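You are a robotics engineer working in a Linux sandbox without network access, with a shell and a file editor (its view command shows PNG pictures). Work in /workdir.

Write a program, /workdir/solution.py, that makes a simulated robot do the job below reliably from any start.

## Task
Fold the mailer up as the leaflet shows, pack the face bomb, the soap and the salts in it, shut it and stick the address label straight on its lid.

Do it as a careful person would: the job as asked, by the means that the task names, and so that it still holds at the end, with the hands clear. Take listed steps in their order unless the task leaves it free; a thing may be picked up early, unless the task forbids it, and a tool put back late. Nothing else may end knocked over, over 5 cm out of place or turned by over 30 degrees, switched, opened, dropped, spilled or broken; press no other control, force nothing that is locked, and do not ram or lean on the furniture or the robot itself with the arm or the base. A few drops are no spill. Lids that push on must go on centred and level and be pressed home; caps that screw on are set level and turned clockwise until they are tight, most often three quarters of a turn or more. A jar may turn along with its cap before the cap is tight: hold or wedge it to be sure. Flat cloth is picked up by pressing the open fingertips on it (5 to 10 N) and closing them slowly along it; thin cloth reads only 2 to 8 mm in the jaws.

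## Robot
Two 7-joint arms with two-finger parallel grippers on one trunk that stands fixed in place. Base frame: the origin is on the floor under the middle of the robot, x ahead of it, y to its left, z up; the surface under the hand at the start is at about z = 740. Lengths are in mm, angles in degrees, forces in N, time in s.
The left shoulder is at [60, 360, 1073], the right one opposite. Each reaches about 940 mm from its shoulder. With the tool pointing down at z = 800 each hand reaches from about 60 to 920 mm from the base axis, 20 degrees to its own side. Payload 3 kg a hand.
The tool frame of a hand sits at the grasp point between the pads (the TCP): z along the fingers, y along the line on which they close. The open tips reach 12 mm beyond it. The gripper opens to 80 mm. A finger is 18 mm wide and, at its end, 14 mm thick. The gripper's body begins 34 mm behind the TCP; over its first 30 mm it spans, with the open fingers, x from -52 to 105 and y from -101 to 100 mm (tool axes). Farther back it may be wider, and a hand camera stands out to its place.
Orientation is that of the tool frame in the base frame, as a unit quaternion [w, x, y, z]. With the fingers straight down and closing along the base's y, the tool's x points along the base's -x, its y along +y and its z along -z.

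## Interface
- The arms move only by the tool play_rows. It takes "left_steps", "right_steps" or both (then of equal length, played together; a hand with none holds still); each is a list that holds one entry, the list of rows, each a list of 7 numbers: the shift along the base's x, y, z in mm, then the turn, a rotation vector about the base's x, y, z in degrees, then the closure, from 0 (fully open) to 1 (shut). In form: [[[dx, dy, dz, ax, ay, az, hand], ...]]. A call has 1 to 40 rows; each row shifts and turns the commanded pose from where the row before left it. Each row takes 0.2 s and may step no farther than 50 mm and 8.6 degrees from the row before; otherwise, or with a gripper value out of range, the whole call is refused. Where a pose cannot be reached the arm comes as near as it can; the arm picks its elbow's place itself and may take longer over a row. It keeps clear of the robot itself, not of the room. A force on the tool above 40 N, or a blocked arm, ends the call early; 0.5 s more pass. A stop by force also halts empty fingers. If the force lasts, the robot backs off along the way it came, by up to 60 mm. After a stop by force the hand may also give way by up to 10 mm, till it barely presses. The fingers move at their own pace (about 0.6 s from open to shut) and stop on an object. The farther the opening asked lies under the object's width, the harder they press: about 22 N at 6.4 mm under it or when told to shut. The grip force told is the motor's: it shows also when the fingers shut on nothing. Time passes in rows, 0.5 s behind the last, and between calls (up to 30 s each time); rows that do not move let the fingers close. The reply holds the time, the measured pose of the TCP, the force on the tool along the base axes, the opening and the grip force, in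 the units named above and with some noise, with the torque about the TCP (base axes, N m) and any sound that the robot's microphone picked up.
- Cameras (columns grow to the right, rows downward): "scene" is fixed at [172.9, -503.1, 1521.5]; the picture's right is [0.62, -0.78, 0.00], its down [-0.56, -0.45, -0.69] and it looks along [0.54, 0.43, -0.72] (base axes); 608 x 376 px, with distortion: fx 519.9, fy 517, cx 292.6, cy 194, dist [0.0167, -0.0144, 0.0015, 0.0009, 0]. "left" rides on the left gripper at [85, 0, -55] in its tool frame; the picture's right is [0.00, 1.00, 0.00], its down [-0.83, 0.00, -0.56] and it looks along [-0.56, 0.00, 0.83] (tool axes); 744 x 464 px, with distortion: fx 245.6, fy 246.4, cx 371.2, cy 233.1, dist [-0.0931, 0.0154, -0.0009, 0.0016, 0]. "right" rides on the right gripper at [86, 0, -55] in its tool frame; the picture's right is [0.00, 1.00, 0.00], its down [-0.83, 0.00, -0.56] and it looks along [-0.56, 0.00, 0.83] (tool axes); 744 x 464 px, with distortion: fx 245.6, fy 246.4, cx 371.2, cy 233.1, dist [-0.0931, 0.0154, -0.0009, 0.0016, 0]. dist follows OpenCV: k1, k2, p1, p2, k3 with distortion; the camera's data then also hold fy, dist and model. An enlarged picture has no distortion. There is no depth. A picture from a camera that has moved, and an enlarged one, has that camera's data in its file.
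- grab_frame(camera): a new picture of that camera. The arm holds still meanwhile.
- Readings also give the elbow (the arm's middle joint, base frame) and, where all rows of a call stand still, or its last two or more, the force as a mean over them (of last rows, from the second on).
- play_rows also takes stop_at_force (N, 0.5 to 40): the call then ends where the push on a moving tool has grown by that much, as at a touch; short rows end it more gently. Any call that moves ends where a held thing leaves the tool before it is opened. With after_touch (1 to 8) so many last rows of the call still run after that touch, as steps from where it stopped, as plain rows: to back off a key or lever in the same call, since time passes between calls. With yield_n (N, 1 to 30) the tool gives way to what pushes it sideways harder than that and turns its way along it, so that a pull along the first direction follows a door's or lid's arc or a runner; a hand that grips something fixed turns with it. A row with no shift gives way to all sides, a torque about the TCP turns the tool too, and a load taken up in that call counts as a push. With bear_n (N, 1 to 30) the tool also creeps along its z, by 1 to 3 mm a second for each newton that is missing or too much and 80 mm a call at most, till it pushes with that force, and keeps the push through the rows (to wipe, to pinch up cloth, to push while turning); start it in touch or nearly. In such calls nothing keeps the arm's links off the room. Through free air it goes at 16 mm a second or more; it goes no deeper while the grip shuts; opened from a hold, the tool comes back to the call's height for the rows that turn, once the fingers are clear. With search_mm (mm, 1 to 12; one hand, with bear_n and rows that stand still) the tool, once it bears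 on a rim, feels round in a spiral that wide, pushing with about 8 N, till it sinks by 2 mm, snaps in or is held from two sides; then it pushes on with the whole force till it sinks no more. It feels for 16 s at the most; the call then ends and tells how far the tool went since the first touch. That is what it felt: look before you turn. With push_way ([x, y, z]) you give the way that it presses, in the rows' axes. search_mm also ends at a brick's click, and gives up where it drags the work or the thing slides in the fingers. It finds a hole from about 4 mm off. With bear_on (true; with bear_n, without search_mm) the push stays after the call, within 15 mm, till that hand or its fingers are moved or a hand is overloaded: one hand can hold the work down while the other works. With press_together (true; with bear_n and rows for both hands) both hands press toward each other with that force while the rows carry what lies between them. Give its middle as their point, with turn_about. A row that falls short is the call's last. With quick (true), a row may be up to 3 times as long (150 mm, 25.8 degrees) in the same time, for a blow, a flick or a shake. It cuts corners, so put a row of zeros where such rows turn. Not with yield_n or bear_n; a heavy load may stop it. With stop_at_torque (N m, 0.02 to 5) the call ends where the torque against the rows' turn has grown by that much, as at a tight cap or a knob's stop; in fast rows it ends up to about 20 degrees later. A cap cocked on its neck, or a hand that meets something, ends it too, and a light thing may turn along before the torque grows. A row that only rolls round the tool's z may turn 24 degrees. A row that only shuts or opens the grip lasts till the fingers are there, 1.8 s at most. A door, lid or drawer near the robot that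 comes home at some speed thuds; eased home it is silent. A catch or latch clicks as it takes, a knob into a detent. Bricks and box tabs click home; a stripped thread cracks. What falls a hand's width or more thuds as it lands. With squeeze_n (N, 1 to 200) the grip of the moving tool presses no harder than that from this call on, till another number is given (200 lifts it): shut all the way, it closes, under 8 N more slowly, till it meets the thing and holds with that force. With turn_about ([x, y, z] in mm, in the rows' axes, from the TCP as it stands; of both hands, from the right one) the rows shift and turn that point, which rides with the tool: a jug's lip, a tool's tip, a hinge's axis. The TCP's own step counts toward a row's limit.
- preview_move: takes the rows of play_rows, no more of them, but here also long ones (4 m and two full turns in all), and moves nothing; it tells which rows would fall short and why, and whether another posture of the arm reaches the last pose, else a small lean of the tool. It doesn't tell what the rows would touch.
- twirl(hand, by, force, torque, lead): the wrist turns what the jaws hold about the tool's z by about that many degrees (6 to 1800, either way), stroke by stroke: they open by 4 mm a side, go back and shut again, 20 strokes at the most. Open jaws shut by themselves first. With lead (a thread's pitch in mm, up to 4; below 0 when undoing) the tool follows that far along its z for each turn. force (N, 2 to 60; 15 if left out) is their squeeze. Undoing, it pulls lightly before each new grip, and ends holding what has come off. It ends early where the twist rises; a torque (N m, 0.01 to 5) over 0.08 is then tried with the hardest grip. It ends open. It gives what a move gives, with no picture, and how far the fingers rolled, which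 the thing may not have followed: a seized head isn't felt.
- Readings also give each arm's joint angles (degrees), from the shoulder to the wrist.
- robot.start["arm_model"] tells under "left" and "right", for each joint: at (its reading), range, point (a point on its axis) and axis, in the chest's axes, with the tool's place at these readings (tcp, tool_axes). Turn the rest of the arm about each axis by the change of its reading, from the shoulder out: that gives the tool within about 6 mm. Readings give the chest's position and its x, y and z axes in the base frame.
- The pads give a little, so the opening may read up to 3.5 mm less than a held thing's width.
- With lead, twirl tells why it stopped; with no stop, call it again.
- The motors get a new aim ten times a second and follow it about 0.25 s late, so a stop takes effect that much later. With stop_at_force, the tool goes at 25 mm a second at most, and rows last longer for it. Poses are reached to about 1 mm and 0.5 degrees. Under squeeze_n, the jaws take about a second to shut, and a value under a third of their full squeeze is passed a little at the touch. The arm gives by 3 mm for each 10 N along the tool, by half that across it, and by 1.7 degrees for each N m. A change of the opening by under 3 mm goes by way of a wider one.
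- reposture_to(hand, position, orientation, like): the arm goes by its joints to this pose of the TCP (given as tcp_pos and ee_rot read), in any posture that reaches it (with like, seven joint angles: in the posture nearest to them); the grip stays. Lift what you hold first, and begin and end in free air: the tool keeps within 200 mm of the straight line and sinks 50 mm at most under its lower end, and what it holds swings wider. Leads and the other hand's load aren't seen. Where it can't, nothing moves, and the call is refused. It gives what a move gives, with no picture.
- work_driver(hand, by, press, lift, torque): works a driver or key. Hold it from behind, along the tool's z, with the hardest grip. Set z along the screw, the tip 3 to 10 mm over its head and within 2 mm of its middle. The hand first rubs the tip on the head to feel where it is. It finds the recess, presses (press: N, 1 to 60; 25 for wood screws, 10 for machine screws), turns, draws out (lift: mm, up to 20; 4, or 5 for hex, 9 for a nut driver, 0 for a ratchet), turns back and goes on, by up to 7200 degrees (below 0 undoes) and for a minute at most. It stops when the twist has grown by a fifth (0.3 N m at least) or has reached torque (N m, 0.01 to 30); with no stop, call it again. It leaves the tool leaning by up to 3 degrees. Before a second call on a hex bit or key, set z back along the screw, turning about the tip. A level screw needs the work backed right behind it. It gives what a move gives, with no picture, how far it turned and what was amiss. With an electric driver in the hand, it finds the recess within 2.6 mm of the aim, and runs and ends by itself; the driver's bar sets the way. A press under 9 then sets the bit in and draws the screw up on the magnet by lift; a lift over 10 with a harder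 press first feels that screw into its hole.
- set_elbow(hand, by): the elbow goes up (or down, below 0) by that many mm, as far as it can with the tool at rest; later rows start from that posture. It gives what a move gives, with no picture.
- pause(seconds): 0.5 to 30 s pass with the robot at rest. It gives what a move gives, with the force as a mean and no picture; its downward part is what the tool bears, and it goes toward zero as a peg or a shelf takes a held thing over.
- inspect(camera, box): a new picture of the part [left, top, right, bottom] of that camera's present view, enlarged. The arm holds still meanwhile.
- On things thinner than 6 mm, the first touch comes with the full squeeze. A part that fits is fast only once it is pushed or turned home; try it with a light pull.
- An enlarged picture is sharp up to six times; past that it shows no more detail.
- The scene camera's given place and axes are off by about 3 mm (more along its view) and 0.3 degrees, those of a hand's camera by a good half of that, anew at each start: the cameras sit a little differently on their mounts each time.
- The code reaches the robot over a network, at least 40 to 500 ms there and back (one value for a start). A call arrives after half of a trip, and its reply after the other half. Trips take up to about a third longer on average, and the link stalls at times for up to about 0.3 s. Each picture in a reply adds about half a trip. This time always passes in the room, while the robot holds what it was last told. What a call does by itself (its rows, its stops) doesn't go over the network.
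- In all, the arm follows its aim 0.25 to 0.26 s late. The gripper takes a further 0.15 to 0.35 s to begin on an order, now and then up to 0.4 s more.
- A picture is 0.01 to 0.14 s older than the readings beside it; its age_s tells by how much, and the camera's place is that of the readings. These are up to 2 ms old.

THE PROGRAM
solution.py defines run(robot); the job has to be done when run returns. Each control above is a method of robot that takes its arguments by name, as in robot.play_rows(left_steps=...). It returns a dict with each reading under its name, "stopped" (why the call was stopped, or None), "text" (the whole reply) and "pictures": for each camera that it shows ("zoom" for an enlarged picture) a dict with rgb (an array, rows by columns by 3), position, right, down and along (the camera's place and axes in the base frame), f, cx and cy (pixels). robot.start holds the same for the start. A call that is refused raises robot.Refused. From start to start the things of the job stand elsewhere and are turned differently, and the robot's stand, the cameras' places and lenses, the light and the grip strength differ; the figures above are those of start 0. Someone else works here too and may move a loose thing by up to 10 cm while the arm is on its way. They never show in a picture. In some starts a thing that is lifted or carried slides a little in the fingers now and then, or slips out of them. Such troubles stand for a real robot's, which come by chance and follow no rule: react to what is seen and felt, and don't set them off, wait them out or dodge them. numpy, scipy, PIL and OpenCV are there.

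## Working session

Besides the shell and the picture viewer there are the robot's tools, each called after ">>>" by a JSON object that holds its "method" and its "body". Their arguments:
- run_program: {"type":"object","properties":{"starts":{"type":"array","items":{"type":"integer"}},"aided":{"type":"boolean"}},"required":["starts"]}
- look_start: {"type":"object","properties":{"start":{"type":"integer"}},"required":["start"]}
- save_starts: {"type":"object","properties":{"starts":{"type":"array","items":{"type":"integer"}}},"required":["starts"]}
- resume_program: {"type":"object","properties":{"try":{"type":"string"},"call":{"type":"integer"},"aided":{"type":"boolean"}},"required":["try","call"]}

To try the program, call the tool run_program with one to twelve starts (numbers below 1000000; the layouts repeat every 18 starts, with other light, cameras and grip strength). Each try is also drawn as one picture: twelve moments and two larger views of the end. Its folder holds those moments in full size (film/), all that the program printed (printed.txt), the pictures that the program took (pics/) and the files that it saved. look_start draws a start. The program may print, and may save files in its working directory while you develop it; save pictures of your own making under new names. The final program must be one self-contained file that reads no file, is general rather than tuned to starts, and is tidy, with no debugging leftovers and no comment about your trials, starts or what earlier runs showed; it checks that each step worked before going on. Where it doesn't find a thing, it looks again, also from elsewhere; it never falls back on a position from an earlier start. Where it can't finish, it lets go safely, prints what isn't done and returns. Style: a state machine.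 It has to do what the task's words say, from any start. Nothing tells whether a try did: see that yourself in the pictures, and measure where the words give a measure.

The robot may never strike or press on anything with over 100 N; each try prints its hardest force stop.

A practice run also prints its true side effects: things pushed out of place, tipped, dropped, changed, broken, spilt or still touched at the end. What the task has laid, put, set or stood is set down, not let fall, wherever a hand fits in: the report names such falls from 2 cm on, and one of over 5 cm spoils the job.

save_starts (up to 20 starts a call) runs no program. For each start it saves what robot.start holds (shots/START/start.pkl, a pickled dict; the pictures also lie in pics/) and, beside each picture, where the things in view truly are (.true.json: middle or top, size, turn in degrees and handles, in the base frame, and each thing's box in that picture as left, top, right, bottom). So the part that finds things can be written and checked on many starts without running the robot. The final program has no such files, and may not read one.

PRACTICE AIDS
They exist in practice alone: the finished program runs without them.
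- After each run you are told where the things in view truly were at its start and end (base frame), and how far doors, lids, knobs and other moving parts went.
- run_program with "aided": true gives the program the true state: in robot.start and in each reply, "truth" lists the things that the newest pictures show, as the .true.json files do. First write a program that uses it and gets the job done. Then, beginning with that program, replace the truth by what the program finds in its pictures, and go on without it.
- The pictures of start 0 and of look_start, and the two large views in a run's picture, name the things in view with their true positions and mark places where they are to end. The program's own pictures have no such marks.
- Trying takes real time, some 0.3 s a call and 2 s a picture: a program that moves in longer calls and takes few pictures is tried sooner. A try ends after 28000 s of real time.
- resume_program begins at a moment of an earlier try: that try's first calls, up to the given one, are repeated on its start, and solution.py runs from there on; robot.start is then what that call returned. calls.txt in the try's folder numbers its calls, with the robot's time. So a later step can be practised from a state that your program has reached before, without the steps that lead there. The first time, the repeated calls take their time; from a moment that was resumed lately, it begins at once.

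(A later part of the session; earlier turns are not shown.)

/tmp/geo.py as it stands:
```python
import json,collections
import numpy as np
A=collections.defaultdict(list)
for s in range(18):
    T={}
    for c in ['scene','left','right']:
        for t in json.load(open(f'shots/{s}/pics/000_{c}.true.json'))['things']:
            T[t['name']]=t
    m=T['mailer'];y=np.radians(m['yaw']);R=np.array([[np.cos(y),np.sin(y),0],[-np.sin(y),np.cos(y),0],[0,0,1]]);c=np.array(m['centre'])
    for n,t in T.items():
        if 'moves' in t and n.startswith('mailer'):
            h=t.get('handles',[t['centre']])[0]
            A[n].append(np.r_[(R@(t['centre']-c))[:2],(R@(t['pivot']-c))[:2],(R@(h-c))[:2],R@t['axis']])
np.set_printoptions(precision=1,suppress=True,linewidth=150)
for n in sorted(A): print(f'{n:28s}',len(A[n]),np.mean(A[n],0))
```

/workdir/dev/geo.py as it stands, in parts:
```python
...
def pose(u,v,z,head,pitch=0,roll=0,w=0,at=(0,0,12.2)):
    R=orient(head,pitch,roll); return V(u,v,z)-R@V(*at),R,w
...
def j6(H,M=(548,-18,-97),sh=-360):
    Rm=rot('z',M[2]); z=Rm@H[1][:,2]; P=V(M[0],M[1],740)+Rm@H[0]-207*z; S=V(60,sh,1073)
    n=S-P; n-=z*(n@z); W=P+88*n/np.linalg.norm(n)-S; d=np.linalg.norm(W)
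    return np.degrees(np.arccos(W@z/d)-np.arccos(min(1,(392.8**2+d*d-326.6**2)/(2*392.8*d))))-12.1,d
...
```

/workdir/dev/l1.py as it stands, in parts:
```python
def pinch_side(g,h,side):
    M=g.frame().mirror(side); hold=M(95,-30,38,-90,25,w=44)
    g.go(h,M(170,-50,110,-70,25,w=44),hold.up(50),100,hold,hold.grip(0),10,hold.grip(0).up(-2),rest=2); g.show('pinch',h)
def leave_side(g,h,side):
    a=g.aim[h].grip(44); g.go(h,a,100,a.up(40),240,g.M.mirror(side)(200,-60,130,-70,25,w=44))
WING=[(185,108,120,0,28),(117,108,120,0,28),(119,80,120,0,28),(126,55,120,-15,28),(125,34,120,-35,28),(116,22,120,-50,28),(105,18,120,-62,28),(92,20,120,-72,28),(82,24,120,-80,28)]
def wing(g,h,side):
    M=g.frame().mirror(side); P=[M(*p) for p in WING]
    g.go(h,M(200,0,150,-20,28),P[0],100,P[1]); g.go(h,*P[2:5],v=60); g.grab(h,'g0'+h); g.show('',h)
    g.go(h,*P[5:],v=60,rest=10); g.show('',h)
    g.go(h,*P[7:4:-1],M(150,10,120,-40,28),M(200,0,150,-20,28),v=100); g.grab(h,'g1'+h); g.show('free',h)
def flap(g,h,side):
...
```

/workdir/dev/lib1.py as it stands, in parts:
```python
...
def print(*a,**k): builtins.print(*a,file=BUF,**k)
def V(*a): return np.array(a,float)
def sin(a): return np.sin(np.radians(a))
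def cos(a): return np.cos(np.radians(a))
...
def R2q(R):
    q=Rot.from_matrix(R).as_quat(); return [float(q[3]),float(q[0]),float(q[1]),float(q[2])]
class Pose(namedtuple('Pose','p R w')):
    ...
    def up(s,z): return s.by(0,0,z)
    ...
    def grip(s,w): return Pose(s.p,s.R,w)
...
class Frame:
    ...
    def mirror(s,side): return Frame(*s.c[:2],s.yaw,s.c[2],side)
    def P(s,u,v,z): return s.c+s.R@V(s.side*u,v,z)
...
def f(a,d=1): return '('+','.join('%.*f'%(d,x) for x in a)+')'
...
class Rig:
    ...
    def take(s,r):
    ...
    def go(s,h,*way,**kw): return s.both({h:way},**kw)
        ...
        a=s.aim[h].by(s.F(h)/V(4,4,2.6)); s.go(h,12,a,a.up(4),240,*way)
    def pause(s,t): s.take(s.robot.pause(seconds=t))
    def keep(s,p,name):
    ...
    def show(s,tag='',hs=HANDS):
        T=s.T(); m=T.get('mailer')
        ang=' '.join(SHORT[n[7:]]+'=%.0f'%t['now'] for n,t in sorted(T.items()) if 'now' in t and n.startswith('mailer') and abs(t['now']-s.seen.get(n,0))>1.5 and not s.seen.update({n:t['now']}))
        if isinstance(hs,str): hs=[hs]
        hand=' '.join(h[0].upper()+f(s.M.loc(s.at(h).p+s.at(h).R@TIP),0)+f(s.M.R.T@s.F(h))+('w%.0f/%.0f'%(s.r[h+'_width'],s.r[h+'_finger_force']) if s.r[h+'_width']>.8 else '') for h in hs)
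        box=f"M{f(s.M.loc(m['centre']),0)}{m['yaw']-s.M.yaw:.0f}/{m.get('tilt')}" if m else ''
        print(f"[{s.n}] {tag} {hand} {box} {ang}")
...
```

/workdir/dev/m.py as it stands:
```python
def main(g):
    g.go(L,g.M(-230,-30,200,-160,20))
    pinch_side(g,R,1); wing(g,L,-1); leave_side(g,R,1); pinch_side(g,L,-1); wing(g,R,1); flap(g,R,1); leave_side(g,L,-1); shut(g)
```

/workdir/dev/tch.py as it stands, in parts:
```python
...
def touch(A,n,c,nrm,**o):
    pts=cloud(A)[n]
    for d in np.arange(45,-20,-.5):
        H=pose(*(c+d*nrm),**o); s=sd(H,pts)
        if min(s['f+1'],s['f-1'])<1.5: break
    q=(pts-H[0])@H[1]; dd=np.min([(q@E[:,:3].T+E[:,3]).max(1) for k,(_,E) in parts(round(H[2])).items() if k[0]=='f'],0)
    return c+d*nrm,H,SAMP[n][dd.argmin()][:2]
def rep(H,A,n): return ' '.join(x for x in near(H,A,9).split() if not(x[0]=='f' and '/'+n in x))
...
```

>>> {"method": "resume_program", "body": {"try": "041_start17", "call": 156, "aided": true}}

```text
start 17: the program ran to its end; ended at 449 s after 11 calls; force stops 0; side effects: order box left side is still touched; order box left inner is still touched; picture: runs/051_start17/film.png
truly, at the start (base frame, mm): mailer middle [548.0, -18.0, 741.0], turned -97.0 degrees; face bomb middle [472.0, 265.0, 756.0], turned -139.0 degrees; mailer inside top [552.0, -18.0, 743.0], turned -97.0 degrees; soap middle [556.0, 278.0, 754.0], turned -81.0 degrees; salts middle [640.0, 292.0, 755.0], turned -81.0 degrees; address label middle [600.0, -459.0, 815.0], turned -70.0 degrees; mailer right wall top middle [530.0, -177.0, 741.0], turned to 0.0 degrees (shut 90.0, open 0.0); mailer right inner wall middle [526.0, -208.0, 741.0], turned to 0.0 degrees (shut 90.0, open 0.0); mailer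 right outer wall middle [533.0, -144.0, 741.0], turned to -0.0 degrees (shut 90.0, open 0.0); mailer right front ear middle [453.0, -126.0, 741.0], turned to -0.0 degrees (shut 90.0, open 0.0); mailer right back ear middle [616.0, -145.0, 741.0], turned to 0.0 degrees (shut 90.0, open 0.0); mailer right lid wing middle [700.0, -144.0, 741.0], turned to 0.0 degrees (shut 90.0, open 0.0); mailer front wall middle [466.0, -8.0, 741.0], turned to 0.0 degrees (shut 90.0, open 0.0); mailer back wall middle [631.0, -27.0, 741.0], turned to -0.0 degrees (shut 90.0, open 0.0); order pan middle [556.0, 278.0, 745.0], turned -81.0 degrees; mailer lid middle [712.0, -37.0, 741.0], turned to -0.0 degrees (shut 90.0, open 0.0)
truly, at the end (base frame, mm): mailer middle [551.0, -21.0, 742.0], turned -93.0 degrees; face bomb middle [566.0, 24.0, 755.0], turned -148.0 degrees; mailer inside top [555.0, -21.0, 743.0], turned -93.0 degrees; soap middle [567.0, -67.0, 753.0], turned -94.0 degrees; salts middle [551.0, -18.0, 754.0], turned -92.0 degrees; address label middle [600.0, -459.0, 815.0], turned -70.0 degrees; mailer left front ear middle [524.0, 76.0, 770.0], turned to 89.5 degrees (shut 90.0, open 0.0); mailer left wall top middle [556.0, 74.0, 800.0], turned to 89.6 degrees (shut 90.0, open 0.0); mailer left inner wall middle [556.0, 71.0, 771.0], turned to 90.8 degrees (shut 90.0, open 0.0); mailer left outer wall middle [556.0, 77.0, 771.0], turned to 89.9 degrees (shut 90.0, open 0.0); mailer left lid wing middle [588.0, 71.0, 853.0], turned to 70.9 degrees (shut 90.0, open 0.0); mailer front wall middle [496.0, -18.0, 770.0], turned to 86.6 degrees (shut 90.0, open 0.0); mailer right lid wing middle [599.0, -132.0, 853.0], turned to -0.4 degrees (shut 90.0, open 0.0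); mailer back wall middle [605.0, -23.0, 771.0], turned to 91.3 degrees (shut 90.0, open 0.0); mailer right wall top middle [547.0, -116.0, 800.0], turned to 79.5 degrees (shut 90.0, open 0.0); mailer lid middle [604.0, -23.0, 852.0], turned to -1.4 degrees (shut 90.0, open 0.0)
truly, parts that move: mailer right wall top turns from 90 (shut) to 0 (open) degrees: 0 at the start, 0 to 81.1 on the way, 79.5 at the end; mailer right inner wall turns from 90 (shut) to 0 (open) degrees: 0 at the start, 0 to 99.7 on the way, 99.7 at the end; mailer right outer wall turns from 90 (shut) to 0 (open) degrees: -0 at the start, -0 to 90 on the way, 89.6 at the end; mailer right front ear turns from 90 (shut) to 0 (open) degrees: -0 at the start, -0 to 89.6 on the way, 89.5 at the end; mailer right back ear turns from 90 (shut) to 0 (open) degrees: 0 at the start, 0 to 89.6 on the way, 89.5 at the end; mailer right lid wing turns from 90 (shut) to 0 (open) degrees: 0 at the start, -0.4 to 0 on the way, -0.4 at the end; mailer front wall turns from 90 (shut) to 0 (open) degrees: 0 at the start, 0 to 86.6 on the way, 86.6 at the end; mailer back wall turns from 90 (shut) to 0 (open) degrees: -0 at the start, -0 to 91.3 on the way, 91.3 at the end
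```

```bash
cd /workdir; N=48 ./last | cut -c1-170
```

```text
/workdir/runs/051_start17
[158] pinch R(95,-30,38)(0.5,-0.2,5.6)w9/41 M(0,-1,1)0/0 B=91 F=87 iL=90 lid=-14 feR=90 iR=99 oR=90 tR=81
[161]  L(-126,33,122)(-0.6,0.4,-0.1) M(-1,-1,2)1/0 wgL=34 oL=90 tL=89 beR=90
[162]  L(-82,23,122)(-2.0,-0.1,0.2) M(-0,1,2)0/0 wgL=130 lid=-1
[164] free L(-200,-1,151)(-0.5,-0.8,0.5) M(0,0,2)0/0 wgL=71
[166] pinch L(-94,-32,39)(-0.0,-1.3,5.5)w9/41 M(1,-1,2)0/0 feL=90 tR=80
   > 167 right hand out of reach, approached as far as the arm can: row 7 (row 7: joint 5, 6 at its end (1 is at the shoulder); short by 20.0 mm and 4.0 degrees)
[167] ABORT L(-95,-31,39)(-0.0,0.7,4.9)w9/41 R(197,16,145)(0.4,-1.0,0.4) M(0,0,2)0/0 
```

```bash
cd /workdir/dev; cat arm.py jl.py; python3 jl.py 51 R | cut -c1-150;  python3 jl.py 51 L | tail -4| cut -c1-150; python3 - <<'E'
import pickle
S=pickle.load(open('/workdir/shots/17/start.pkl','rb'))
m=S['arm_model']['right']
print(m if len(str(m))<1500 else str(m)[:1500])
print([j['range'] for j in S['arm_model']['left']['joints']])
E
```

```text
import pickle,numpy as np,glob
from scipy.spatial.transform import Rotation as Rot
S=pickle.load(open('/workdir/shots/17/start.pkl','rb')); AM=S['arm_model']
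def fk(h,q):
    m=AM[h]; P=np.array(m['point']+[m['tcp']],float); A=np.array(m['axis'],float); T=np.array(m['tool_axes'],float)
    for i in range(7):
        R=Rot.from_rotvec(A[i]/np.linalg.norm(A[i])*np.radians(q[i]-m['at'][i])).as_matrix()
        P[i+1:]=(P[i+1:]-P[i])@R.T+P[i]; A[i+1:]=A[i+1:]@R.T; T=T@R.T
    return P+[0,0,1073],A,T
def segs(P):
    z=(P[7]-P[6])/100
    return {'upper':(P[1],P[3]),'fore':(P[3],P[4]),'l6':(P[4],P[6]-107*z),'l7':(P[6]-107*z,P[6]),'hand':(P[6],P[6]+50*z)}
def dist(a,b):
    t=np.linspace(0,1,40)[:,None]; A=a[0]+t*(a[1]-a[0]); B=b[0]+t*(b[1]-b[0]); D=np.linalg.norm(A[:,None]-B[None],axis=2); i,j=np.unravel_index(D.argmin(),D.shape); return D.min(),i/39,j/39
if __name__=='__main__':
  for d in sorted(glob.glob('/workdir/runs/*')):
    try: log=pickle.load(open(d+'/S.pkl','rb'))['log']
    except Exception as e: continue
    best=None
    for e in log:
        if not isinstance(e,dict) or 'left_joint angles' not in e: continue
        a=segs(fk('left',e['left_joint angles'])[0]); b=segs(fk('right',e['right_joint angles'])[0])
        D=sorted((dist(a[i],b[j]),i,j) for i in a for j in b if 'hand' not in (i,j))
        s=' '.join('%s/%s=%.0f(%.1f,%.1f)'%(i,j,*x) for x,i,j in D[:4])
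        if 'meet' in e['text']: print(d[-12:],'MEET',s)
        elif best is None or D[0][0][0]<best[0]: best=(D[0][0][0],s)
    if best and best[0]<220: print(d[-12:],'ok',best[1])
from scipy.optimize import least_squares
def ik0(h,p,R,fix=(4,0.)):
    q0=np.array(AM[h]['at'],float); free=[i for i in range(7) if i!=fix[0]]
    def res(x):
        q=q0.copy(); q[free]=x; q[fix[0]]=fix[1]; P,A,T=fk(h,q)
        return np.r_[P[7]-p,200*(T[2]-R[:,2]),.001*(x-q0[free])]
    s=least_squares(res,q0[free]+[0,30,0,0,-20,0]); q=q0.copy(); q[free]=s.x; q[fix[0]]=fix[1]
    return q,np.linalg.norm(s.fun[:6])
import pickle,glob,sys
d=glob.glob('/workdir/runs/%03d_*'%int(sys.argv[1]))[0]; h={'L':'left','R':'right'}[sys.argv[2]]; last=None
import numpy as np
for e in pickle.load(open(d+'/S.pkl','rb'))['log']:
    if h+'_elbow' in e and (len(sys.argv)<4 or e['n']>=int(sys.argv[3])):
        q=np.array(e[h+'_joint angles'])
        if last is None or np.abs(q-last).max()>4: print(e['n'],q.round().astype(int),np.round(e[h+'_elbow']).astype(int),np.round(e[h+'_tcp_pos']).astype(int)); last=q
157 [ -5 -13  15 152   5  40  11] [  68 -340 1400] [ 465 -291  951]
158 [ 28  26  -5 132 -93   9 118] [ 252 -260 1323] [ 513 -113  789]
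165 [ 19   6 -14 149 -95  -6  85] [ 174 -342 1378] [ 477 -218  881]
167 [ -25   33   33  108 -164  -33   98] [ 289 -421 1298] [ 555 -224  895]
160 [ 38  21 -10 128  70  18 -94] [ 215  257 1340] [588 109 873]
162 [ 76  30 -37 129  56   3 -21] [ 162  160 1311] [574  62 873]
163 [  26   10   -8  137   58   29 -106] [ 186  311 1369] [560 185 902]
166 [ 69  36 -23 132  65  -6 -17] [ 178  140 1285] [519  76 790]
{'at': [12.59, -1.95, 8.2, 134.24, 0.38, 47.7, 20.53], 'range': [[-164.0, 164.0], [-99.0, 99.0], [-164.0, 164.0], [6.0, 174.0], [-164.0, 164.0], [-33.0, 179.0], [-209.0, 119.0]], 'point': [[60.0, -360.0, 0.0], [60.0, -360.0, 0.0], [49.5, -362.3, 315.8], [126.6, -333.1, 318.6], [444.3, -213.5, 121.1], [444.3, -213.5, 121.1], [526.7, -182.6, 14.1]], 'axis': [[0.0, 0.0, 1.0], [-0.2179, 0.976, 0.0], [-0.0332, -0.0074, 0.9994], [-0.3549, 0.9349, -0.0049], [0.6925, 0.2594, -0.6731], [-0.3507, 0.9365, 0.0], [-0.0001, -0.0001, -1.0]], 'slides': [False, False, False, False, False, False, False], 'tcp': [526.7, -182.6, -85.9], 'tool_axes': [[-1.0, 0.0, 0.0001], [0.0, 1.0, -0.0001], [-0.0001, -0.0001, -1.0]]}Traceback (most recent call last):
  File "<stdin>", line 5, in <module>
KeyError: 'joints'
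```

```bash
cd /workdir; ls runs | head -22 | tr '\n' ' '; for r in 018 019; do cat runs/${r}_*/out.txt | cut -c1-170 | head -40; sed -n '/^def main/,$p' runs/${r}_*/solution.py | cut -c1-220 | head -40; done
```

```text
002_start1 003_start1 004_start0 005_start0 006_start2 007_start2 008_start2 009_start12 010_start12 011_start12 012_start12 013_start0 014_start12 015_start12 016_start12 017_start12 018_start2 019_start2 020_start2 021_start6 022_start6 023_start6 [2] press 5s L(-267.4,-37.2,289.9) F(-0.1,0.2,-0.1) R(0.7,1.3,15.2) F(-2.7,-2.0,12.3) M(587,-70,741) -89 0|
   STOP 3 stopped in row 3 (right hand): the force on the tool passed its limit at 40 N (the readings are from after the stop); the commanded pose is now the measured one
[3] ABORT 6s L(-267.3,-36.9,289.7) F(0.7,0.0,-0.5) R(-1.1,-4.1,15.4) F(-0.2,0.6,0.3) M(584,-69,742) -88 0|
def main(g):
    M=true_frame(g)
    R=M.O(0)
    g.go(right=[(M.P(0,0,100),R,78),(M.P(0,0,20),R),(M.P(0,0,9),R,None,6),W]); g.grab('right'); g.show('press')
    g.go(right=[(M.P(-10,-25,9),)],v=60); g.show('drag')
    g.go(right=[(None,M.O(-15))],w=20); g.show('twist')
    g.go(right=[(None,M.O(0))],w=20); g.show('twist')
    g.go(right=[(M.P(-10,-25,30),)]); M=true_frame(g)
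    R=M.O(0,20)
    g.go(right=[(M.P(70,0,30),R),(M.P(70,0,20),R),(M.P(70,0,6),R,None,7),W]); g.show('hold')
    for name,L,w in (('tip',M.O(180),0),('side edge',M.O(180,-25),0),('back edge',M.O(180,0,15),0),('open back edge',M.O(180,0,15),30)):
        pts=np.array([[x,y,12.2] for x in(-8.7,8.7) for y in(-14-w/2,14+w/2)])@L.T; z=3.4-pts[:,2].min()
        g.go([(M.P(-70,0,60),L,w),(M.P(-70,0,z+4),),(M.P(-70,0,z-3),None,None,5),W]); g.show(name)
        g.go([(M.P(-100,0,z-3),)],v=30); g.show(' out')
        g.pause(1); g.show(' creep')
        g.go([(M.P(-70,0,z-3),)],v=30); g.show(' in')
        g.go([(M.P(-70,0,60),)])
[3] press 6s L(-267.4,-37.1,289.8) F(-0.1,0.0,-0.0) R(0.4,0.8,15.2) F(-0.8,-0.7,7.5) M(587,-70,741) -89 0|
[4] drag20 8s L(-267.3,-37.0,289.8) F(-0.4,-0.5,0.1) R(0.9,-27.4,15.2) F(2.7,-1.6,8.7) M(577,-70,741) -88 0|
[5] twist 10s L(-267.3,-37.1,289.8) F(-0.1,1.0,0.7) R(1.4,-28.2,15.2) F(-0.6,-0.6,9.1) M(577,-70,741) -90 0|
[6] back 14s L(-267.3,-37.2,289.9) F(-0.3,0.2,-0.1) R(1.1,-0.3,15.3) F(-3.1,0.3,11.1) M(590,-69,741) -88 0|
[7] press 17s L(-267.4,-37.0,289.8) F(-0.2,-0.1,0.1) R(0.7,0.9,15.3) F(-1.1,1.9,6.1) M(590,-69,741) -88 0|
[8] drag40 18s L(-267.4,-37.0,289.7) F(-0.2,0.2,-0.4) R(0.8,-29.0,15.0) F(1.2,-1.0,5.9) M(578,-69,741) -88 0|
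[9] twist 19s L(-267.3,-37.1,289.8) F(-0.2,-0.3,0.9) R(0.3,-28.8,15.0) F(-0.1,-0.6,7.7) M(578,-69,741) -89 0|
   STOP 10 stopped in row 8 (right hand): the force on the tool passed its limit at 40 N (the readings are from after the stop); the commanded pose is now the measured on
[10] back 22s L(-267.4,-36.9,289.7) F(0.5,-0.7,-0.4) R(1.0,-9.3,15.3) F(-1.9,0.6,3.0) M(588,-69,741) -88 0|
[11] press 24s L(-267.3,-37.0,289.8) F(0.1,-0.1,-0.3) R(-0.8,1.6,15.1) F(-1.3,-2.5,6.9) M(588,-69,741) -88 0|
[12] drag80 25s L(-267.3,-36.9,289.7) F(-0.2,0.9,0.1) R(-1.1,-28.5,15.2) F(2.3,-0.5,7.4) M(579,-69,741) -88 0|
[13] twist 26s L(-267.3,-37.0,289.8) F(-0.5,0.2,0.6) R(-1.5,-28.9,15.1) F(0.5,-1.2,7.1) M(579,-68,741) -89 0|
   STOP 14 stopped in row 4 (right hand): the force on the tool passed its limit at 40 N (the readings are from after the stop); the commanded pose is now the measured on
[14] back 28s L(-267.3,-36.9,289.8) F(-0.8,0.3,-0.7) R(-1.1,-21.0,15.4) F(0.0,0.1,1.9) M(583,-70,741) -88 0|
[15] press 30s L(-267.3,-37.2,289.9) F(0.2,-0.1,0.3) R(-0.4,1.4,15.1) F(-1.3,-3.2,12.5) M(583,-70,741) -88 0|
[16] drag20 32s L(-267.4,-37.1,289.8) F(-0.6,0.2,0.7) R(-0.6,-25.2,15.3) F(3.0,-2.0,13.5) M(570,-69,741) -88 0|
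[17] twist 34s L(-267.3,-37.1,289.9) F(0.0,0.5,0.4) R(-0.9,-27.7,15.1) F(-0.8,-2.6,13.3) M(569,-68,741) -90 0|
   STOP 18 stopped in row 13 (right hand): the force on the tool passed its limit at 40 N (the readings are from after the stop); the commanded pose is now the measured o
[18] back 37s L(-267.4,-36.9,289.7) F(0.1,0.1,0.8) R(-1.0,-18.9,15.4) F(-0.7,0.8,0.9) M(574,-71,741) -89 0|
[19] press 40s L(-267.3,-37.2,289.9) F(0.0,0.1,-0.1) R(-0.8,0.8,15.3) F(-4.5,-2.7,13.4) M(575,-70,741) -89 0|
[20] drag40 42s L(-267.3,-37.1,289.8) F(0.3,-0.5,0.7) R(-0.8,-26.6,15.2) F(2.9,-0.2,12.0) M(561,-70,741) -89 0|
[21] twist 43s L(-267.3,-37.1,289.9) F(0.6,-1.2,-0.8) R(-1.0,-28.0,15.0) F(1.1,-2.2,11.7) M(560,-70,741) -90 0|
   STOP 22 stopped in row 6 (right hand): the force on the tool passed its limit at 40 N (the readings are from after the stop); the commanded pose is now the measured on
[22] back 44s L(-267.4,-36.9,289.7) F(0.5,-0.2,0.8) R(-2.3,-25.9,15.4) F(0.2,-0.4,1.8) M(561,-72,741) -89 0|
[24] hold 49s L(-268.8,-11.4,290.0) F(-0.0,0.1,0.3) R(69.4,0.1,17.1) F(-9.1,-1.5,28.4) M(562,-72,741) -89 0|
[25] tip 53s L(-69.7,-0.5,15.2) F(-2.5,3.1,6.2) R(69.4,0.3,17.1) F(-7.8,-1.6,27.6) M(562,-72,741) -89 0|
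[26]  out 55s L(-87.2,-0.5,15.3) F(-0.2,-3.3,4.6) R(69.4,0.4,17.1) F(-6.6,-0.1,27.6) M(562,-72,741) -89 0|
[27]  creep 57s L(-87.7,-0.4,15.3) F(-1.0,-3.4,4.8) R(69.4,0.5,17.1) F(-5.8,0.4,27.3) M(562,-72,741) -89 0|
[28]  in 59s L(-70.9,0.8,15.2) F(1.4,5.2,7.2) R(69.7,0.6,17.1) F(-5.1,-0.4,25.9) M(562,-72,741) -89 0|
[30] hold 64s L(-68.9,0.5,59.7) F(-0.1,-0.4,0.2) R(69.3,-0.2,17.2) F(-8.7,-2.0,28.4) M(562,-72,741) -89 0|
[31] side edge 67s L(-69.0,0.2,17.8) F(-2.4,-0.0,7.9) R(69.2,-0.0,17.2) F(-8.9,-1.9,30.6) M(562,-72,741) -89 0|
[32]  out 68s L(-87.5,1.1,17.9) F(-0.3,-4.2,7.0) R(68.9,0.3,17.2) F(-8.8,-1.2,31.2) M(563,-72,741) -89 0|
[33]  creep 70s L(-87.5,1.1,17.8) F(-0.4,-4.6,7.7) R(68.9,0.3,17.2) F(-8.2,-1.0,30.3) M(563,-72,741) -89 0|
[34]  in 72s L(-70.4,0.3,18.0) F(0.5,5.0,7.7) R(69.9,0.9,17.2) F(-6.3,-3.1,30.1) M(563,-73,741) -89 0|
[36] hold 76s L(-70.2,-0.2,59.1) F(-0.1,0.1,0.0) R(68.9,0.2,17.0) F(-7.3,1.2,28.0) M(563,-73,741) -89 0|
[37] back edge 79s L(-69.2,-1.1,17.5) F(-4.1,1.8,6.0) R(69.0,0.4,17.0) F(-6.7,1.1,27.9) M(563,-73,741) -89 0|
[38]  out 81s L(-86.2,1.3,18.1) F(-0.5,-6.5,6.6) R(69.0,0.5,17.0) F(-6.7,0.6,28.1) M(563,-73,741) -89 0|
[39]  creep 83s L(-86.3,1.4,18.0) F(-0.8,-6.2,6.1) R(68.9,0.5,17.1) F(-6.5,1.3,27.9) M(563,-73,741) -89 0|
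[40]  in 85s L(-72.2,2.1,17.9) F(0.1,5.6,5.8) R(69.0,0.6,17.0) F(-6.8,-0.3,27.8) M(563,-73,741) -89 0|
def main(g):
    g.strict=False
    M=true_frame(g)
    R=M.O(0)
    g.go(right=[(M.P(0,0,100),R,78),(M.P(0,0,20),R)]); g.grab('right')
    for z,v in ((12,20),(12,40),(12,80),(9,20),(9,40)):
        g.go(right=[(M.P(0,0,20),R),(M.P(0,0,z),R,None,6),W]); g.show('press')
        g.go(right=[(M.P(0,-30,z),)],v=v); g.show('drag%d'%v)
        g.go(right=[(None,M.O(-15))],w=v/2); g.show('twist')
        g.go(right=[(None,M.O(0)),(M.P(0,0,z),)],w=v/2,v=v); g.show('back')
    g.go(right=[(M.P(0,0,30),)]); M=true_frame(g)
    R=M.O(0,20)
    for name,L,w in (('tip',M.O(180),0),('side edge',M.O(180,-25),0),('back edge',M.O(180,0,15),0)):
        g.go(right=[(M.P(70,0,30),R),(M.P(70,0,20),R),(M.P(70,0,7),R,None,7),W]); g.show('hold')
        pts=np.array([[x,y,12.2] for x in(-8.7,8.7) for y in(-14-w/2,14+w/2)])@L.T; z=3.4-pts[:,2].min()
        g.go([(M.P(-70,0,60),L,w),(M.P(-70,0,z+4),),(M.P(-70,0,z-3),None,None,5),W]); g.show(name)
        g.go([(M.P(-90,0,z-3),)],v=15); g.show(' out')
        g.pause(1); g.show(' creep')
        g.go([(M.P(-70,0,z-3),)],v=15); g.show(' in')
        g.go([(M.P(-70,0,60),)])
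```

```bash
cd /workdir/dev
python3 - <<'E'
s=open('lib1.py').read()
s=s.replace("    def pause(s,t)","""    def park(s,h,pose):
        q=s.r[h+'_joint angles']
        if q[5]>15 and abs(q[4])<90: return s.go(h,pose)
        s.aim[h]=pose.grip(s.aim[h].w)
        s.take(s.robot.reposture_to(hand=h,position=pose.p.tolist(),orientation=R2q(pose.R),like=[10,10,5,130,0,50,float(np.clip(q[6]+q[4],-200,110))]))
        print('    park',h,f(q,0),f(s.r[h+'_joint angles'],0))
    def pause(s,t)""")
open('lib1.py','w').write(s)
s=open('l1.py').read()
s=s.replace("g.go(h,a,100,a.up(40),240,g.M.mirror(side)(200,-60,130,-70,25,w=44))","M=g.M.mirror(side); g.go(h,a,100,a.up(40),240,M(190,-25,120,-70,20,w=44)); g.park(h,M(260,0,160,-45,15,w=44))")
s=s.replace("M(170,-50,110,-70,25,w=44)","M(190,-25,120,-70,20,w=44)")
open('l1.py','w').write(s)
E
./mk lib1.py f1.py p1.py l1.py m.py @41:156
```

```text
041_start17 156 None
```

>>> {"method": "resume_program", "body": {"try": "041_start17", "call": 156, "aided": true}}

```text
start 17: the program ran to its end; ended at 509 s after 44 calls; force stops 0; side effects: order box lid is still touched; order box flap is still touched; picture: runs/052_start17/film.png
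truly, at the start (base frame, mm): mailer middle [548.0, -18.0, 741.0], turned -97.0 degrees; face bomb middle [472.0, 265.0, 756.0], turned -139.0 degrees; mailer inside top [552.0, -18.0, 743.0], turned -97.0 degrees; soap middle [556.0, 278.0, 754.0], turned -81.0 degrees; salts middle [640.0, 292.0, 755.0], turned -81.0 degrees; address label middle [600.0, -459.0, 815.0], turned -70.0 degrees; mailer right wall top middle [530.0, -177.0, 741.0], turned to 0.0 degrees (shut 90.0, open 0.0); mailer right inner wall middle [526.0, -208.0, 741.0], turned to 0.0 degrees (shut 90.0, open 0.0); mailer right outer wall middle [533.0, -144.0, 741.0], turned to -0.0 degrees (shut 90.0, open 0.0); mailer right front ear middle [453.0, -126.0, 741.0], turned to -0.0 degrees (shut 90.0, open 0.0); mailer right back ear middle [616.0, -145.0, 741.0], turned to 0.0 degrees (shut 90.0, open 0.0); mailer right lid wing middle [700.0, -144.0, 741.0], turned to 0.0 degrees (shut 90.0, open 0.0); mailer front wall middle [466.0, -8.0, 741.0], turned to 0.0 degrees (shut 90.0, open 0.0); mailer back wall middle [631.0, -27.0, 741.0], turned to -0.0 degrees (shut 90.0, open 0.0); order pan middle [556.0, 278.0, 745.0], turned -81.0 degrees; mailer lid middle [712.0, -37.0, 741.0], turned to -0.0 degrees (shut 90.0, open 0.0)
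truly, at the end (base frame, mm): mailer middle [504.0, -16.0, 741.0], turned -98.0 degrees; face bomb middle [524.0, 27.0, 755.0], turned -154.0 degrees; soap middle [518.0, -65.0, 753.0], turned -99.0 degrees; salts middle [505.0, -13.0, 754.0], turned -98.0 degrees; address label middle [600.0, -459.0, 815.0], turned -70.0 degrees; mailer lid middle [540.0, -22.0, 849.0], turned to 16.8 degrees (shut 90.0, open 0.0); mailer front wall middle [450.0, -8.0, 770.0], turned to 88.6 degrees (shut 90.0, open 0.0); mailer tuck flap middle [503.0, -16.0, 884.0], turned to 107.6 degrees (shut 90.0, open 0.0); mailer right lid wing middle [507.0, -112.0, 844.0], turned to 69.3 degrees (shut 90.0, open 0.0); mailer back wall middle [557.0, -24.0, 771.0], turned to 91.3 degrees (shut 90.0, open 0.0); mailer left wall top middle [518.0, 78.0, 799.0], turned to 93.7 degrees (shut 90.0, open 0.0); mailer left lid wing middle [534.0, 74.0, 844.0], turned to 71.1 degrees (shut 90.0, open 0.0); mailer right wall top middle [490.0, -111.0, 799.0], turned to 93.1 degrees (shut 90.0, open 0.0); mailer left inner wall middle [517.0, 74.0, 771.0], turned to 85.5 degrees (shut 90.0, open 0.0); mailer left outer wall middle [518.0, 81.0, 771.0], turned to 89.5 degrees (shut 90.0, open 0.0); mailer right inner wall middle [490.0, -107.0, 771.0], turned to 86.2 degrees (shut 90.0, open 0.0)
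truly, parts that move: mailer right wall top turns from 90 (shut) to 0 (open) degrees: 0 at the start, 0 to 94.1 on the way, 93.1 at the end; mailer right inner wall turns from 90 (shut) to 0 (open) degrees: 0 at the start, 0 to 100 on the way, 86.2 at the end; mailer right outer wall turns from 90 (shut) to 0 (open) degrees: -0 at the start, -0 to 90.2 on the way, 89.5 at the end; mailer right front ear turns from 90 (shut) to 0 (open) degrees: -0 at the start, -0 to 89.8 on the way, 89.5 at the end; mailer right back ear turns from 90 (shut) to 0 (open) degrees: 0 at the start, 0 to 89.7 on the way, 89.5 at the end; mailer right lid wing turns from 90 (shut) to 0 (open) degrees: 0 at the start, -0.4 to 127.2 on the way, 69.3 at the end; mailer front wall turns from 90 (shut) to 0 (open) degrees: 0 at the start, 0 to 88.6 on the way, 88.6 at the end; mailer back wall turns from 90 (shut) to 0 (open) degrees: -0 at the start, -0 to 91.3 on the way, 91.3 at the end
```

```bash
cd /workdir; N=48 ./last | cut -c1-170
```

```text
/workdir/runs/052_start17
[158] pinch R(94,-29,39)(0.2,-0.1,7.7)w9/41 M(0,0,1)0/0 B=91 F=87 iL=90 lid=-14 feR=90 iR=99 oR=90 tR=81
[161]  L(-127,33,122)(-1.1,0.6,-0.2) M(-1,-2,2)1/0 wgL=33 oL=90 tL=89 beR=90
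[162]  L(-83,24,122)(-1.9,-0.2,0.3) M(0,-1,2)0/0 wgL=130 lid=-1
[164] free L(-200,-1,151)(-0.4,-0.6,0.3) M(-1,-1,1)0/0 wgL=71
    park right (3,9,9,152,-34,-1,28) (-12,2,22,148,23,19,-53)
[167] pinch L(-94,-32,38)(-0.5,0.1,2.8)w10/41 M(1,0,2)0/0 feL=90
[170]  R(126,34,121)(1.1,1.2,-1.1) M(0,0,3)0/1 beL=90 wgR=32
[171]  R(83,23,120)(2.3,0.1,0.8) M(-1,2,2)1/0 lid=1 wgR=127
[173] free R(199,0,152)(-0.3,0.3,1.3) M(-1,2,2)1/0 wgR=69
[177] bent R(19,100,170)(0.8,-1.3,5.6)w3/41 M(1,0,2)0/0 lid=-20 flap=51
[180] above R(20,84,180)(0.3,0.4,-0.6)w80/0 M(1,0,2)0/0 lid=-4 flap=23
[181]  R(19,70,165)(0.3,-0.5,7.1)w80/0 M(1,0,1)0/0 lid=-6 flap=49
[183]  R(19,48,130)(-1.2,-1.4,3.0)w80/0 M(1,0,1)0/0 flap=96
[185] free R(150,60,258)(-0.4,0.4,0.0) M(1,0,2)0/0 B=84 lid=-3
    park left (46,12,-18,146,35,2,-27) (-40,9,52,143,4,19,-41)
[191] l55 L(-9,-69,48)(-0.9,-3.6,-1.1)w70/0 R(30,24,130)(0.4,8.3,10.3) M(0,-2,4)-1/2 B=91 iL=86 tL=94 lid=23 tR=94 flap=48
[194] l42 L(-10,-108,117)(-0.0,0.7,-0.4)w70/0 R(29,6,113)(0.9,0.4,-0.3) M(-3,-44,1)-6/0 F=89 lid=10 iR=86
[195]  L(-10,-65,120)(-0.6,-1.5,0.1)w70/0 R(30,6,113)(1.5,-0.1,1.5) M(-3,-44,1)-6/0 
[196] l40 L(-9,-63,108)(-1.3,-4.2,2.4)w70/0 R(30,6,113)(0.3,4.2,2.9) M(-2,-46,1)-6/0 lid=8 flap=62
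[197] l36 L(-11,-59,92)(-1.9,-2.4,0.9)w70/0 R(30,1,108)(0.4,3.1,3.5) M(-2,-46,1)-6/0 lid=14 flap=81
[198] l31 L(-10,-57,79)(-3.1,-5.0,2.4)w70/0 R(30,1,104)(0.5,9.4,8.3) M(-2,-46,1)-6/0 flap=96
[199] l26 L(-10,-58,72)(-0.5,-7.2,1.1)w70/0 R(31,-2,101)(1.5,12.5,10.9) M(-1,-48,1)-6/0 lid=16 flap=105
[200] l21 L(-10,-59,70)(-1.0,-9.4,1.3)w70/0 R(31,-3,97)(0.7,16.4,16.6) M(-2,-49,1)-6/0 flap=108
[200] ABORT L(-10,-59,70)(-1.0,-9.4,1.3)w70/0 R(31,-3,97)(0.7,16.4,16.6) M(-2,-49,1)-6/0 
```

```bash
cd /workdir/dev
python3 - <<'E'
s=open('l1.py').read()
s=s.replace("(82,24,120,-80,28)]","(82,24,120,-80,28),(72,33,120,-86,30),(66,42,120,-90,31)]")
s=s.replace("g.go(h,*P[5:],v=60,rest=10); g.show('',h)","g.go(h,*P[5:],v=60,rest=25); g.show('',h)").replace("*P[7:4:-1]","*P[9:4:-1]")
s=s.replace("M(260,0,160,-45,15,w=44)","M(260,20,180,-45,5,w=44)")
open('l1.py','w').write(s)
E
cat > t.py <<'E'
from tch import *
for w,lid,hd,pi,ro,z,r in[(138,-8,-86,30,0,120,30),(150,-10,-90,31,0,120,30),(150,-10,-90,31,0,120,20),(150,-15,-90,31,0,120,20)]:
    A=dict(front=87,back=88,lid=lid,wingR=w,outR=90,topR=90,inR=90,beR=90,feR=90); t=np.radians(w)
    p,H,k=touch(A,'wingR',V(87+r*np.cos(t),54-65*np.sin(np.radians(lid))-r*np.sin(t),z),V(np.sin(t),np.cos(t),0),head=hd,pitch=pi,roll=ro)
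    print(w,p,hd,pi,k,rep(H,A,'wingR'),'| j6 %.0f'%j6(H)[0])
E
python3 t.py
```

```text
138 [ 73.  34. 120.] -86 30 [126. 172.]  | j6 -2
150 [ 66.  41. 120.] -90 31 [129. 175.]  | j6 0
150 [ 75.  45. 120.] -90 31 [117. 175.]  | j6 -0
150 [ 75.  51. 120.] -90 31 [117. 175.]  | j6 -0
```

```bash
cd /workdir/dev; sed -i 's/(66,42,120,-90,31)/(68,44,120,-90,31)/' l1.py; ./mk lib1.py f1.py p1.py l1.py m.py @41:156
```

```text
041_start17 156 None
```

>>> {"method": "resume_program", "body": {"try": "041_start17", "call": 156, "aided": true}}

```text
start 17: the program ran to its end; ended at 513 s after 42 calls; force stops 0; side effects: order box lid is still touched; order box flap is still touched; picture: runs/053_start17/film.png
truly, at the start (base frame, mm): mailer middle [548.0, -18.0, 741.0], turned -97.0 degrees; face bomb middle [472.0, 265.0, 756.0], turned -139.0 degrees; mailer inside top [552.0, -18.0, 743.0], turned -97.0 degrees; soap middle [556.0, 278.0, 754.0], turned -81.0 degrees; salts middle [640.0, 292.0, 755.0], turned -81.0 degrees; address label middle [600.0, -459.0, 815.0], turned -70.0 degrees; mailer right wall top middle [530.0, -177.0, 741.0], turned to 0.0 degrees (shut 90.0, open 0.0); mailer right inner wall middle [526.0, -208.0, 741.0], turned to 0.0 degrees (shut 90.0, open 0.0); mailer right outer wall middle [533.0, -144.0, 741.0], turned to -0.0 degrees (shut 90.0, open 0.0); mailer right front ear middle [453.0, -126.0, 741.0], turned to -0.0 degrees (shut 90.0, open 0.0); mailer right back ear middle [616.0, -145.0, 741.0], turned to 0.0 degrees (shut 90.0, open 0.0); mailer right lid wing middle [700.0, -144.0, 741.0], turned to 0.0 degrees (shut 90.0, open 0.0); mailer front wall middle [466.0, -8.0, 741.0],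 turned to 0.0 degrees (shut 90.0, open 0.0); mailer back wall middle [631.0, -27.0, 741.0], turned to -0.0 degrees (shut 90.0, open 0.0); order pan middle [556.0, 278.0, 745.0], turned -81.0 degrees; mailer lid middle [712.0, -37.0, 741.0], turned to -0.0 degrees (shut 90.0, open 0.0)
truly, at the end (base frame, mm): mailer middle [515.0, -17.0, 741.0], turned -99.0 degrees; face bomb middle [537.0, 28.0, 755.0], turned -154.0 degrees; mailer inside top [519.0, -18.0, 743.0], turned -99.0 degrees; soap middle [528.0, -66.0, 753.0], turned -101.0 degrees; salts middle [517.0, -14.0, 754.0], turned -99.0 degrees; address label middle [600.0, -459.0, 815.0], turned -70.0 degrees; mailer lid middle [548.0, -23.0, 848.0], turned to 19.7 degrees (shut 90.0, open 0.0); mailer tuck flap middle [505.0, -16.0, 889.0], turned to 86.7 degrees (shut 90.0, open 0.0); mailer front wall middle [460.0, -8.0, 770.0], turned to 86.6 degrees (shut 90.0, open 0.0); mailer right lid wing middle [514.0, -105.0, 841.0], turned to 92.2 degrees (shut 90.0, open 0.0); mailer back wall middle [567.0, -26.0, 771.0], turned to 91.3 degrees (shut 90.0, open 0.0); mailer left lid wing middle [542.0, 66.0, 841.0], turned to 91.1 degrees (shut 90.0, open 0.0); mailer left wall top middle [530.0, 77.0, 800.0], turned to 88.7 degrees (shut 90.0, open 0.0); mailer right wall top middle [499.0, -111.0, 800.0], turned to 79.0 degrees (shut 90.0, open 0.0); mailer left inner wall middle [529.0, 73.0, 771.0], turned to 90.6 degrees (shut 90.0, open 0.0); mailer left outer wall middle [530.0, 80.0, 771.0], turned to 89.5 degrees (shut 90.0, open 0.0)
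truly, parts that move: mailer right wall top turns from 90 (shut) to 0 (open) degrees: 0 at the start, 0 to 81.2 on the way, 79 at the end; mailer right inner wall turns from 90 (shut) to 0 (open) degrees: 0 at the start, 0 to 100.1 on the way, 100.1 at the end; mailer right outer wall turns from 90 (shut) to 0 (open) degrees: -0 at the start, -0 to 90.3 on the way, 89.6 at the end; mailer right front ear turns from 90 (shut) to 0 (open) degrees: -0 at the start, -0 to 89.8 on the way, 89.5 at the end; mailer right back ear turns from 90 (shut) to 0 (open) degrees: 0 at the start, 0 to 89.8 on the way, 89.5 at the end; mailer right lid wing turns from 90 (shut) to 0 (open) degrees: 0 at the start, -0.4 to 159.5 on the way, 92.2 at the end; mailer front wall turns from 90 (shut) to 0 (open) degrees: 0 at the start, 0 to 86.6 on the way, 86.6 at the end; mailer back wall turns from 90 (shut) to 0 (open) degrees: -0 at the start, -0 to 91.3 on the way, 91.3 at the end
```

```bash
cd /workdir; N=48 ./last | cut -c1-170
```

```text
/workdir/runs/053_start17
[158] pinch R(94,-29,39)(0.1,-0.4,4.8)w9/41 M(-1,-0,1)0/0 B=91 F=87 iL=90 lid=-14 feR=90 iR=99 oR=90 tR=81
[161]  L(-126,33,122)(-2.5,0.5,-0.6) M(0,-2,2)1/0 wgL=32 oL=90 tL=89 beR=90
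[162]  L(-67,43,122)(-0.9,-1.2,-0.1) M(2,1,2)-1/0 wgL=158 lid=-9
[164] free L(-200,-1,151)(-0.4,0.7,-0.3) M(0,-1,2)0/0 wgL=91 lid=-3
    park right (3,9,9,152,-33,-1,28) (-11,3,19,139,3,34,-36)
[167] pinch L(-94,-31,39)(-0.9,-0.2,4.9)w9/41 M(1,1,2)0/0 feL=90
[170]  R(126,34,120)(1.3,1.0,-1.0) M(0,-1,2)0/0 beL=90 wgR=33
[171]  R(68,43,121)(0.9,-1.0,-0.6) M(-1,1,2)1/0 lid=-7 wgR=160
[173] free R(200,-1,152)(-0.4,-0.2,0.9) M(-1,-0,1)1/0 lid=-2 wgR=92
[177] bent R(19,100,170)(-0.8,-0.8,6.6)w3/41 M(-0,1,1)0/0 lid=-20 flap=51
[180] above R(20,83,180)(-0.2,0.4,-0.3)w80/0 M(1,1,2)0/0 lid=-3 flap=23
[181]  R(19,70,165)(0.6,-0.7,6.9)w80/0 M(1,1,1)0/0 lid=-6 flap=48
[183]  R(19,47,130)(-1.4,-1.6,2.9)w80/0 M(1,1,1)0/0 B=84 tR=79 flap=95
[185] free R(150,60,259)(-0.2,-0.4,0.1) M(1,1,1)0/0 lid=-3
    park left (21,11,0,149,-1,-0,0) (-17,9,29,133,-2,35,-34)
[191] l55 L(-9,-68,49)(0.6,-2.0,-0.9)w70/0 R(30,21,125)(-0.2,2.8,2.1) M(1,-1,2)-1/0 B=91 lid=30 flap=48
[194] l42 L(-10,-108,117)(0.5,0.1,0.0)w70/0 R(29,5,114)(0.6,1.3,3.8) M(-0,-25,1)-5/0 lid=27
[195]  L(-10,-65,120)(-0.4,-1.2,-0.1)w70/0 R(29,5,114)(0.6,1.6,3.2) M(0,-30,1)-6/0 lid=24
[196] l40 L(-9,-63,107)(-1.0,-2.5,1.2)w70/0 R(30,5,112)(2.5,3.8,3.2) M(-2,-38,1)-7/0 lid=16 flap=59
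[197] l36 L(-10,-61,93)(-1.7,-5.4,2.4)w70/0 R(30,2,110)(1.1,5.0,8.5) M(-2,-38,1)-7/0 lid=19 flap=72
[198] l31 L(-10,-59,79)(-1.8,-10.3,-0.5)w70/0 R(30,2,107)(-0.2,16.0,15.3) M(-2,-38,1)-7/0 flap=87
[198] ABORT L(-10,-59,79)(-1.8,-10.3,-0.5)w70/0 R(30,2,107)(-0.2,16.0,15.3) M(-2,-38,1)-7/0 
```

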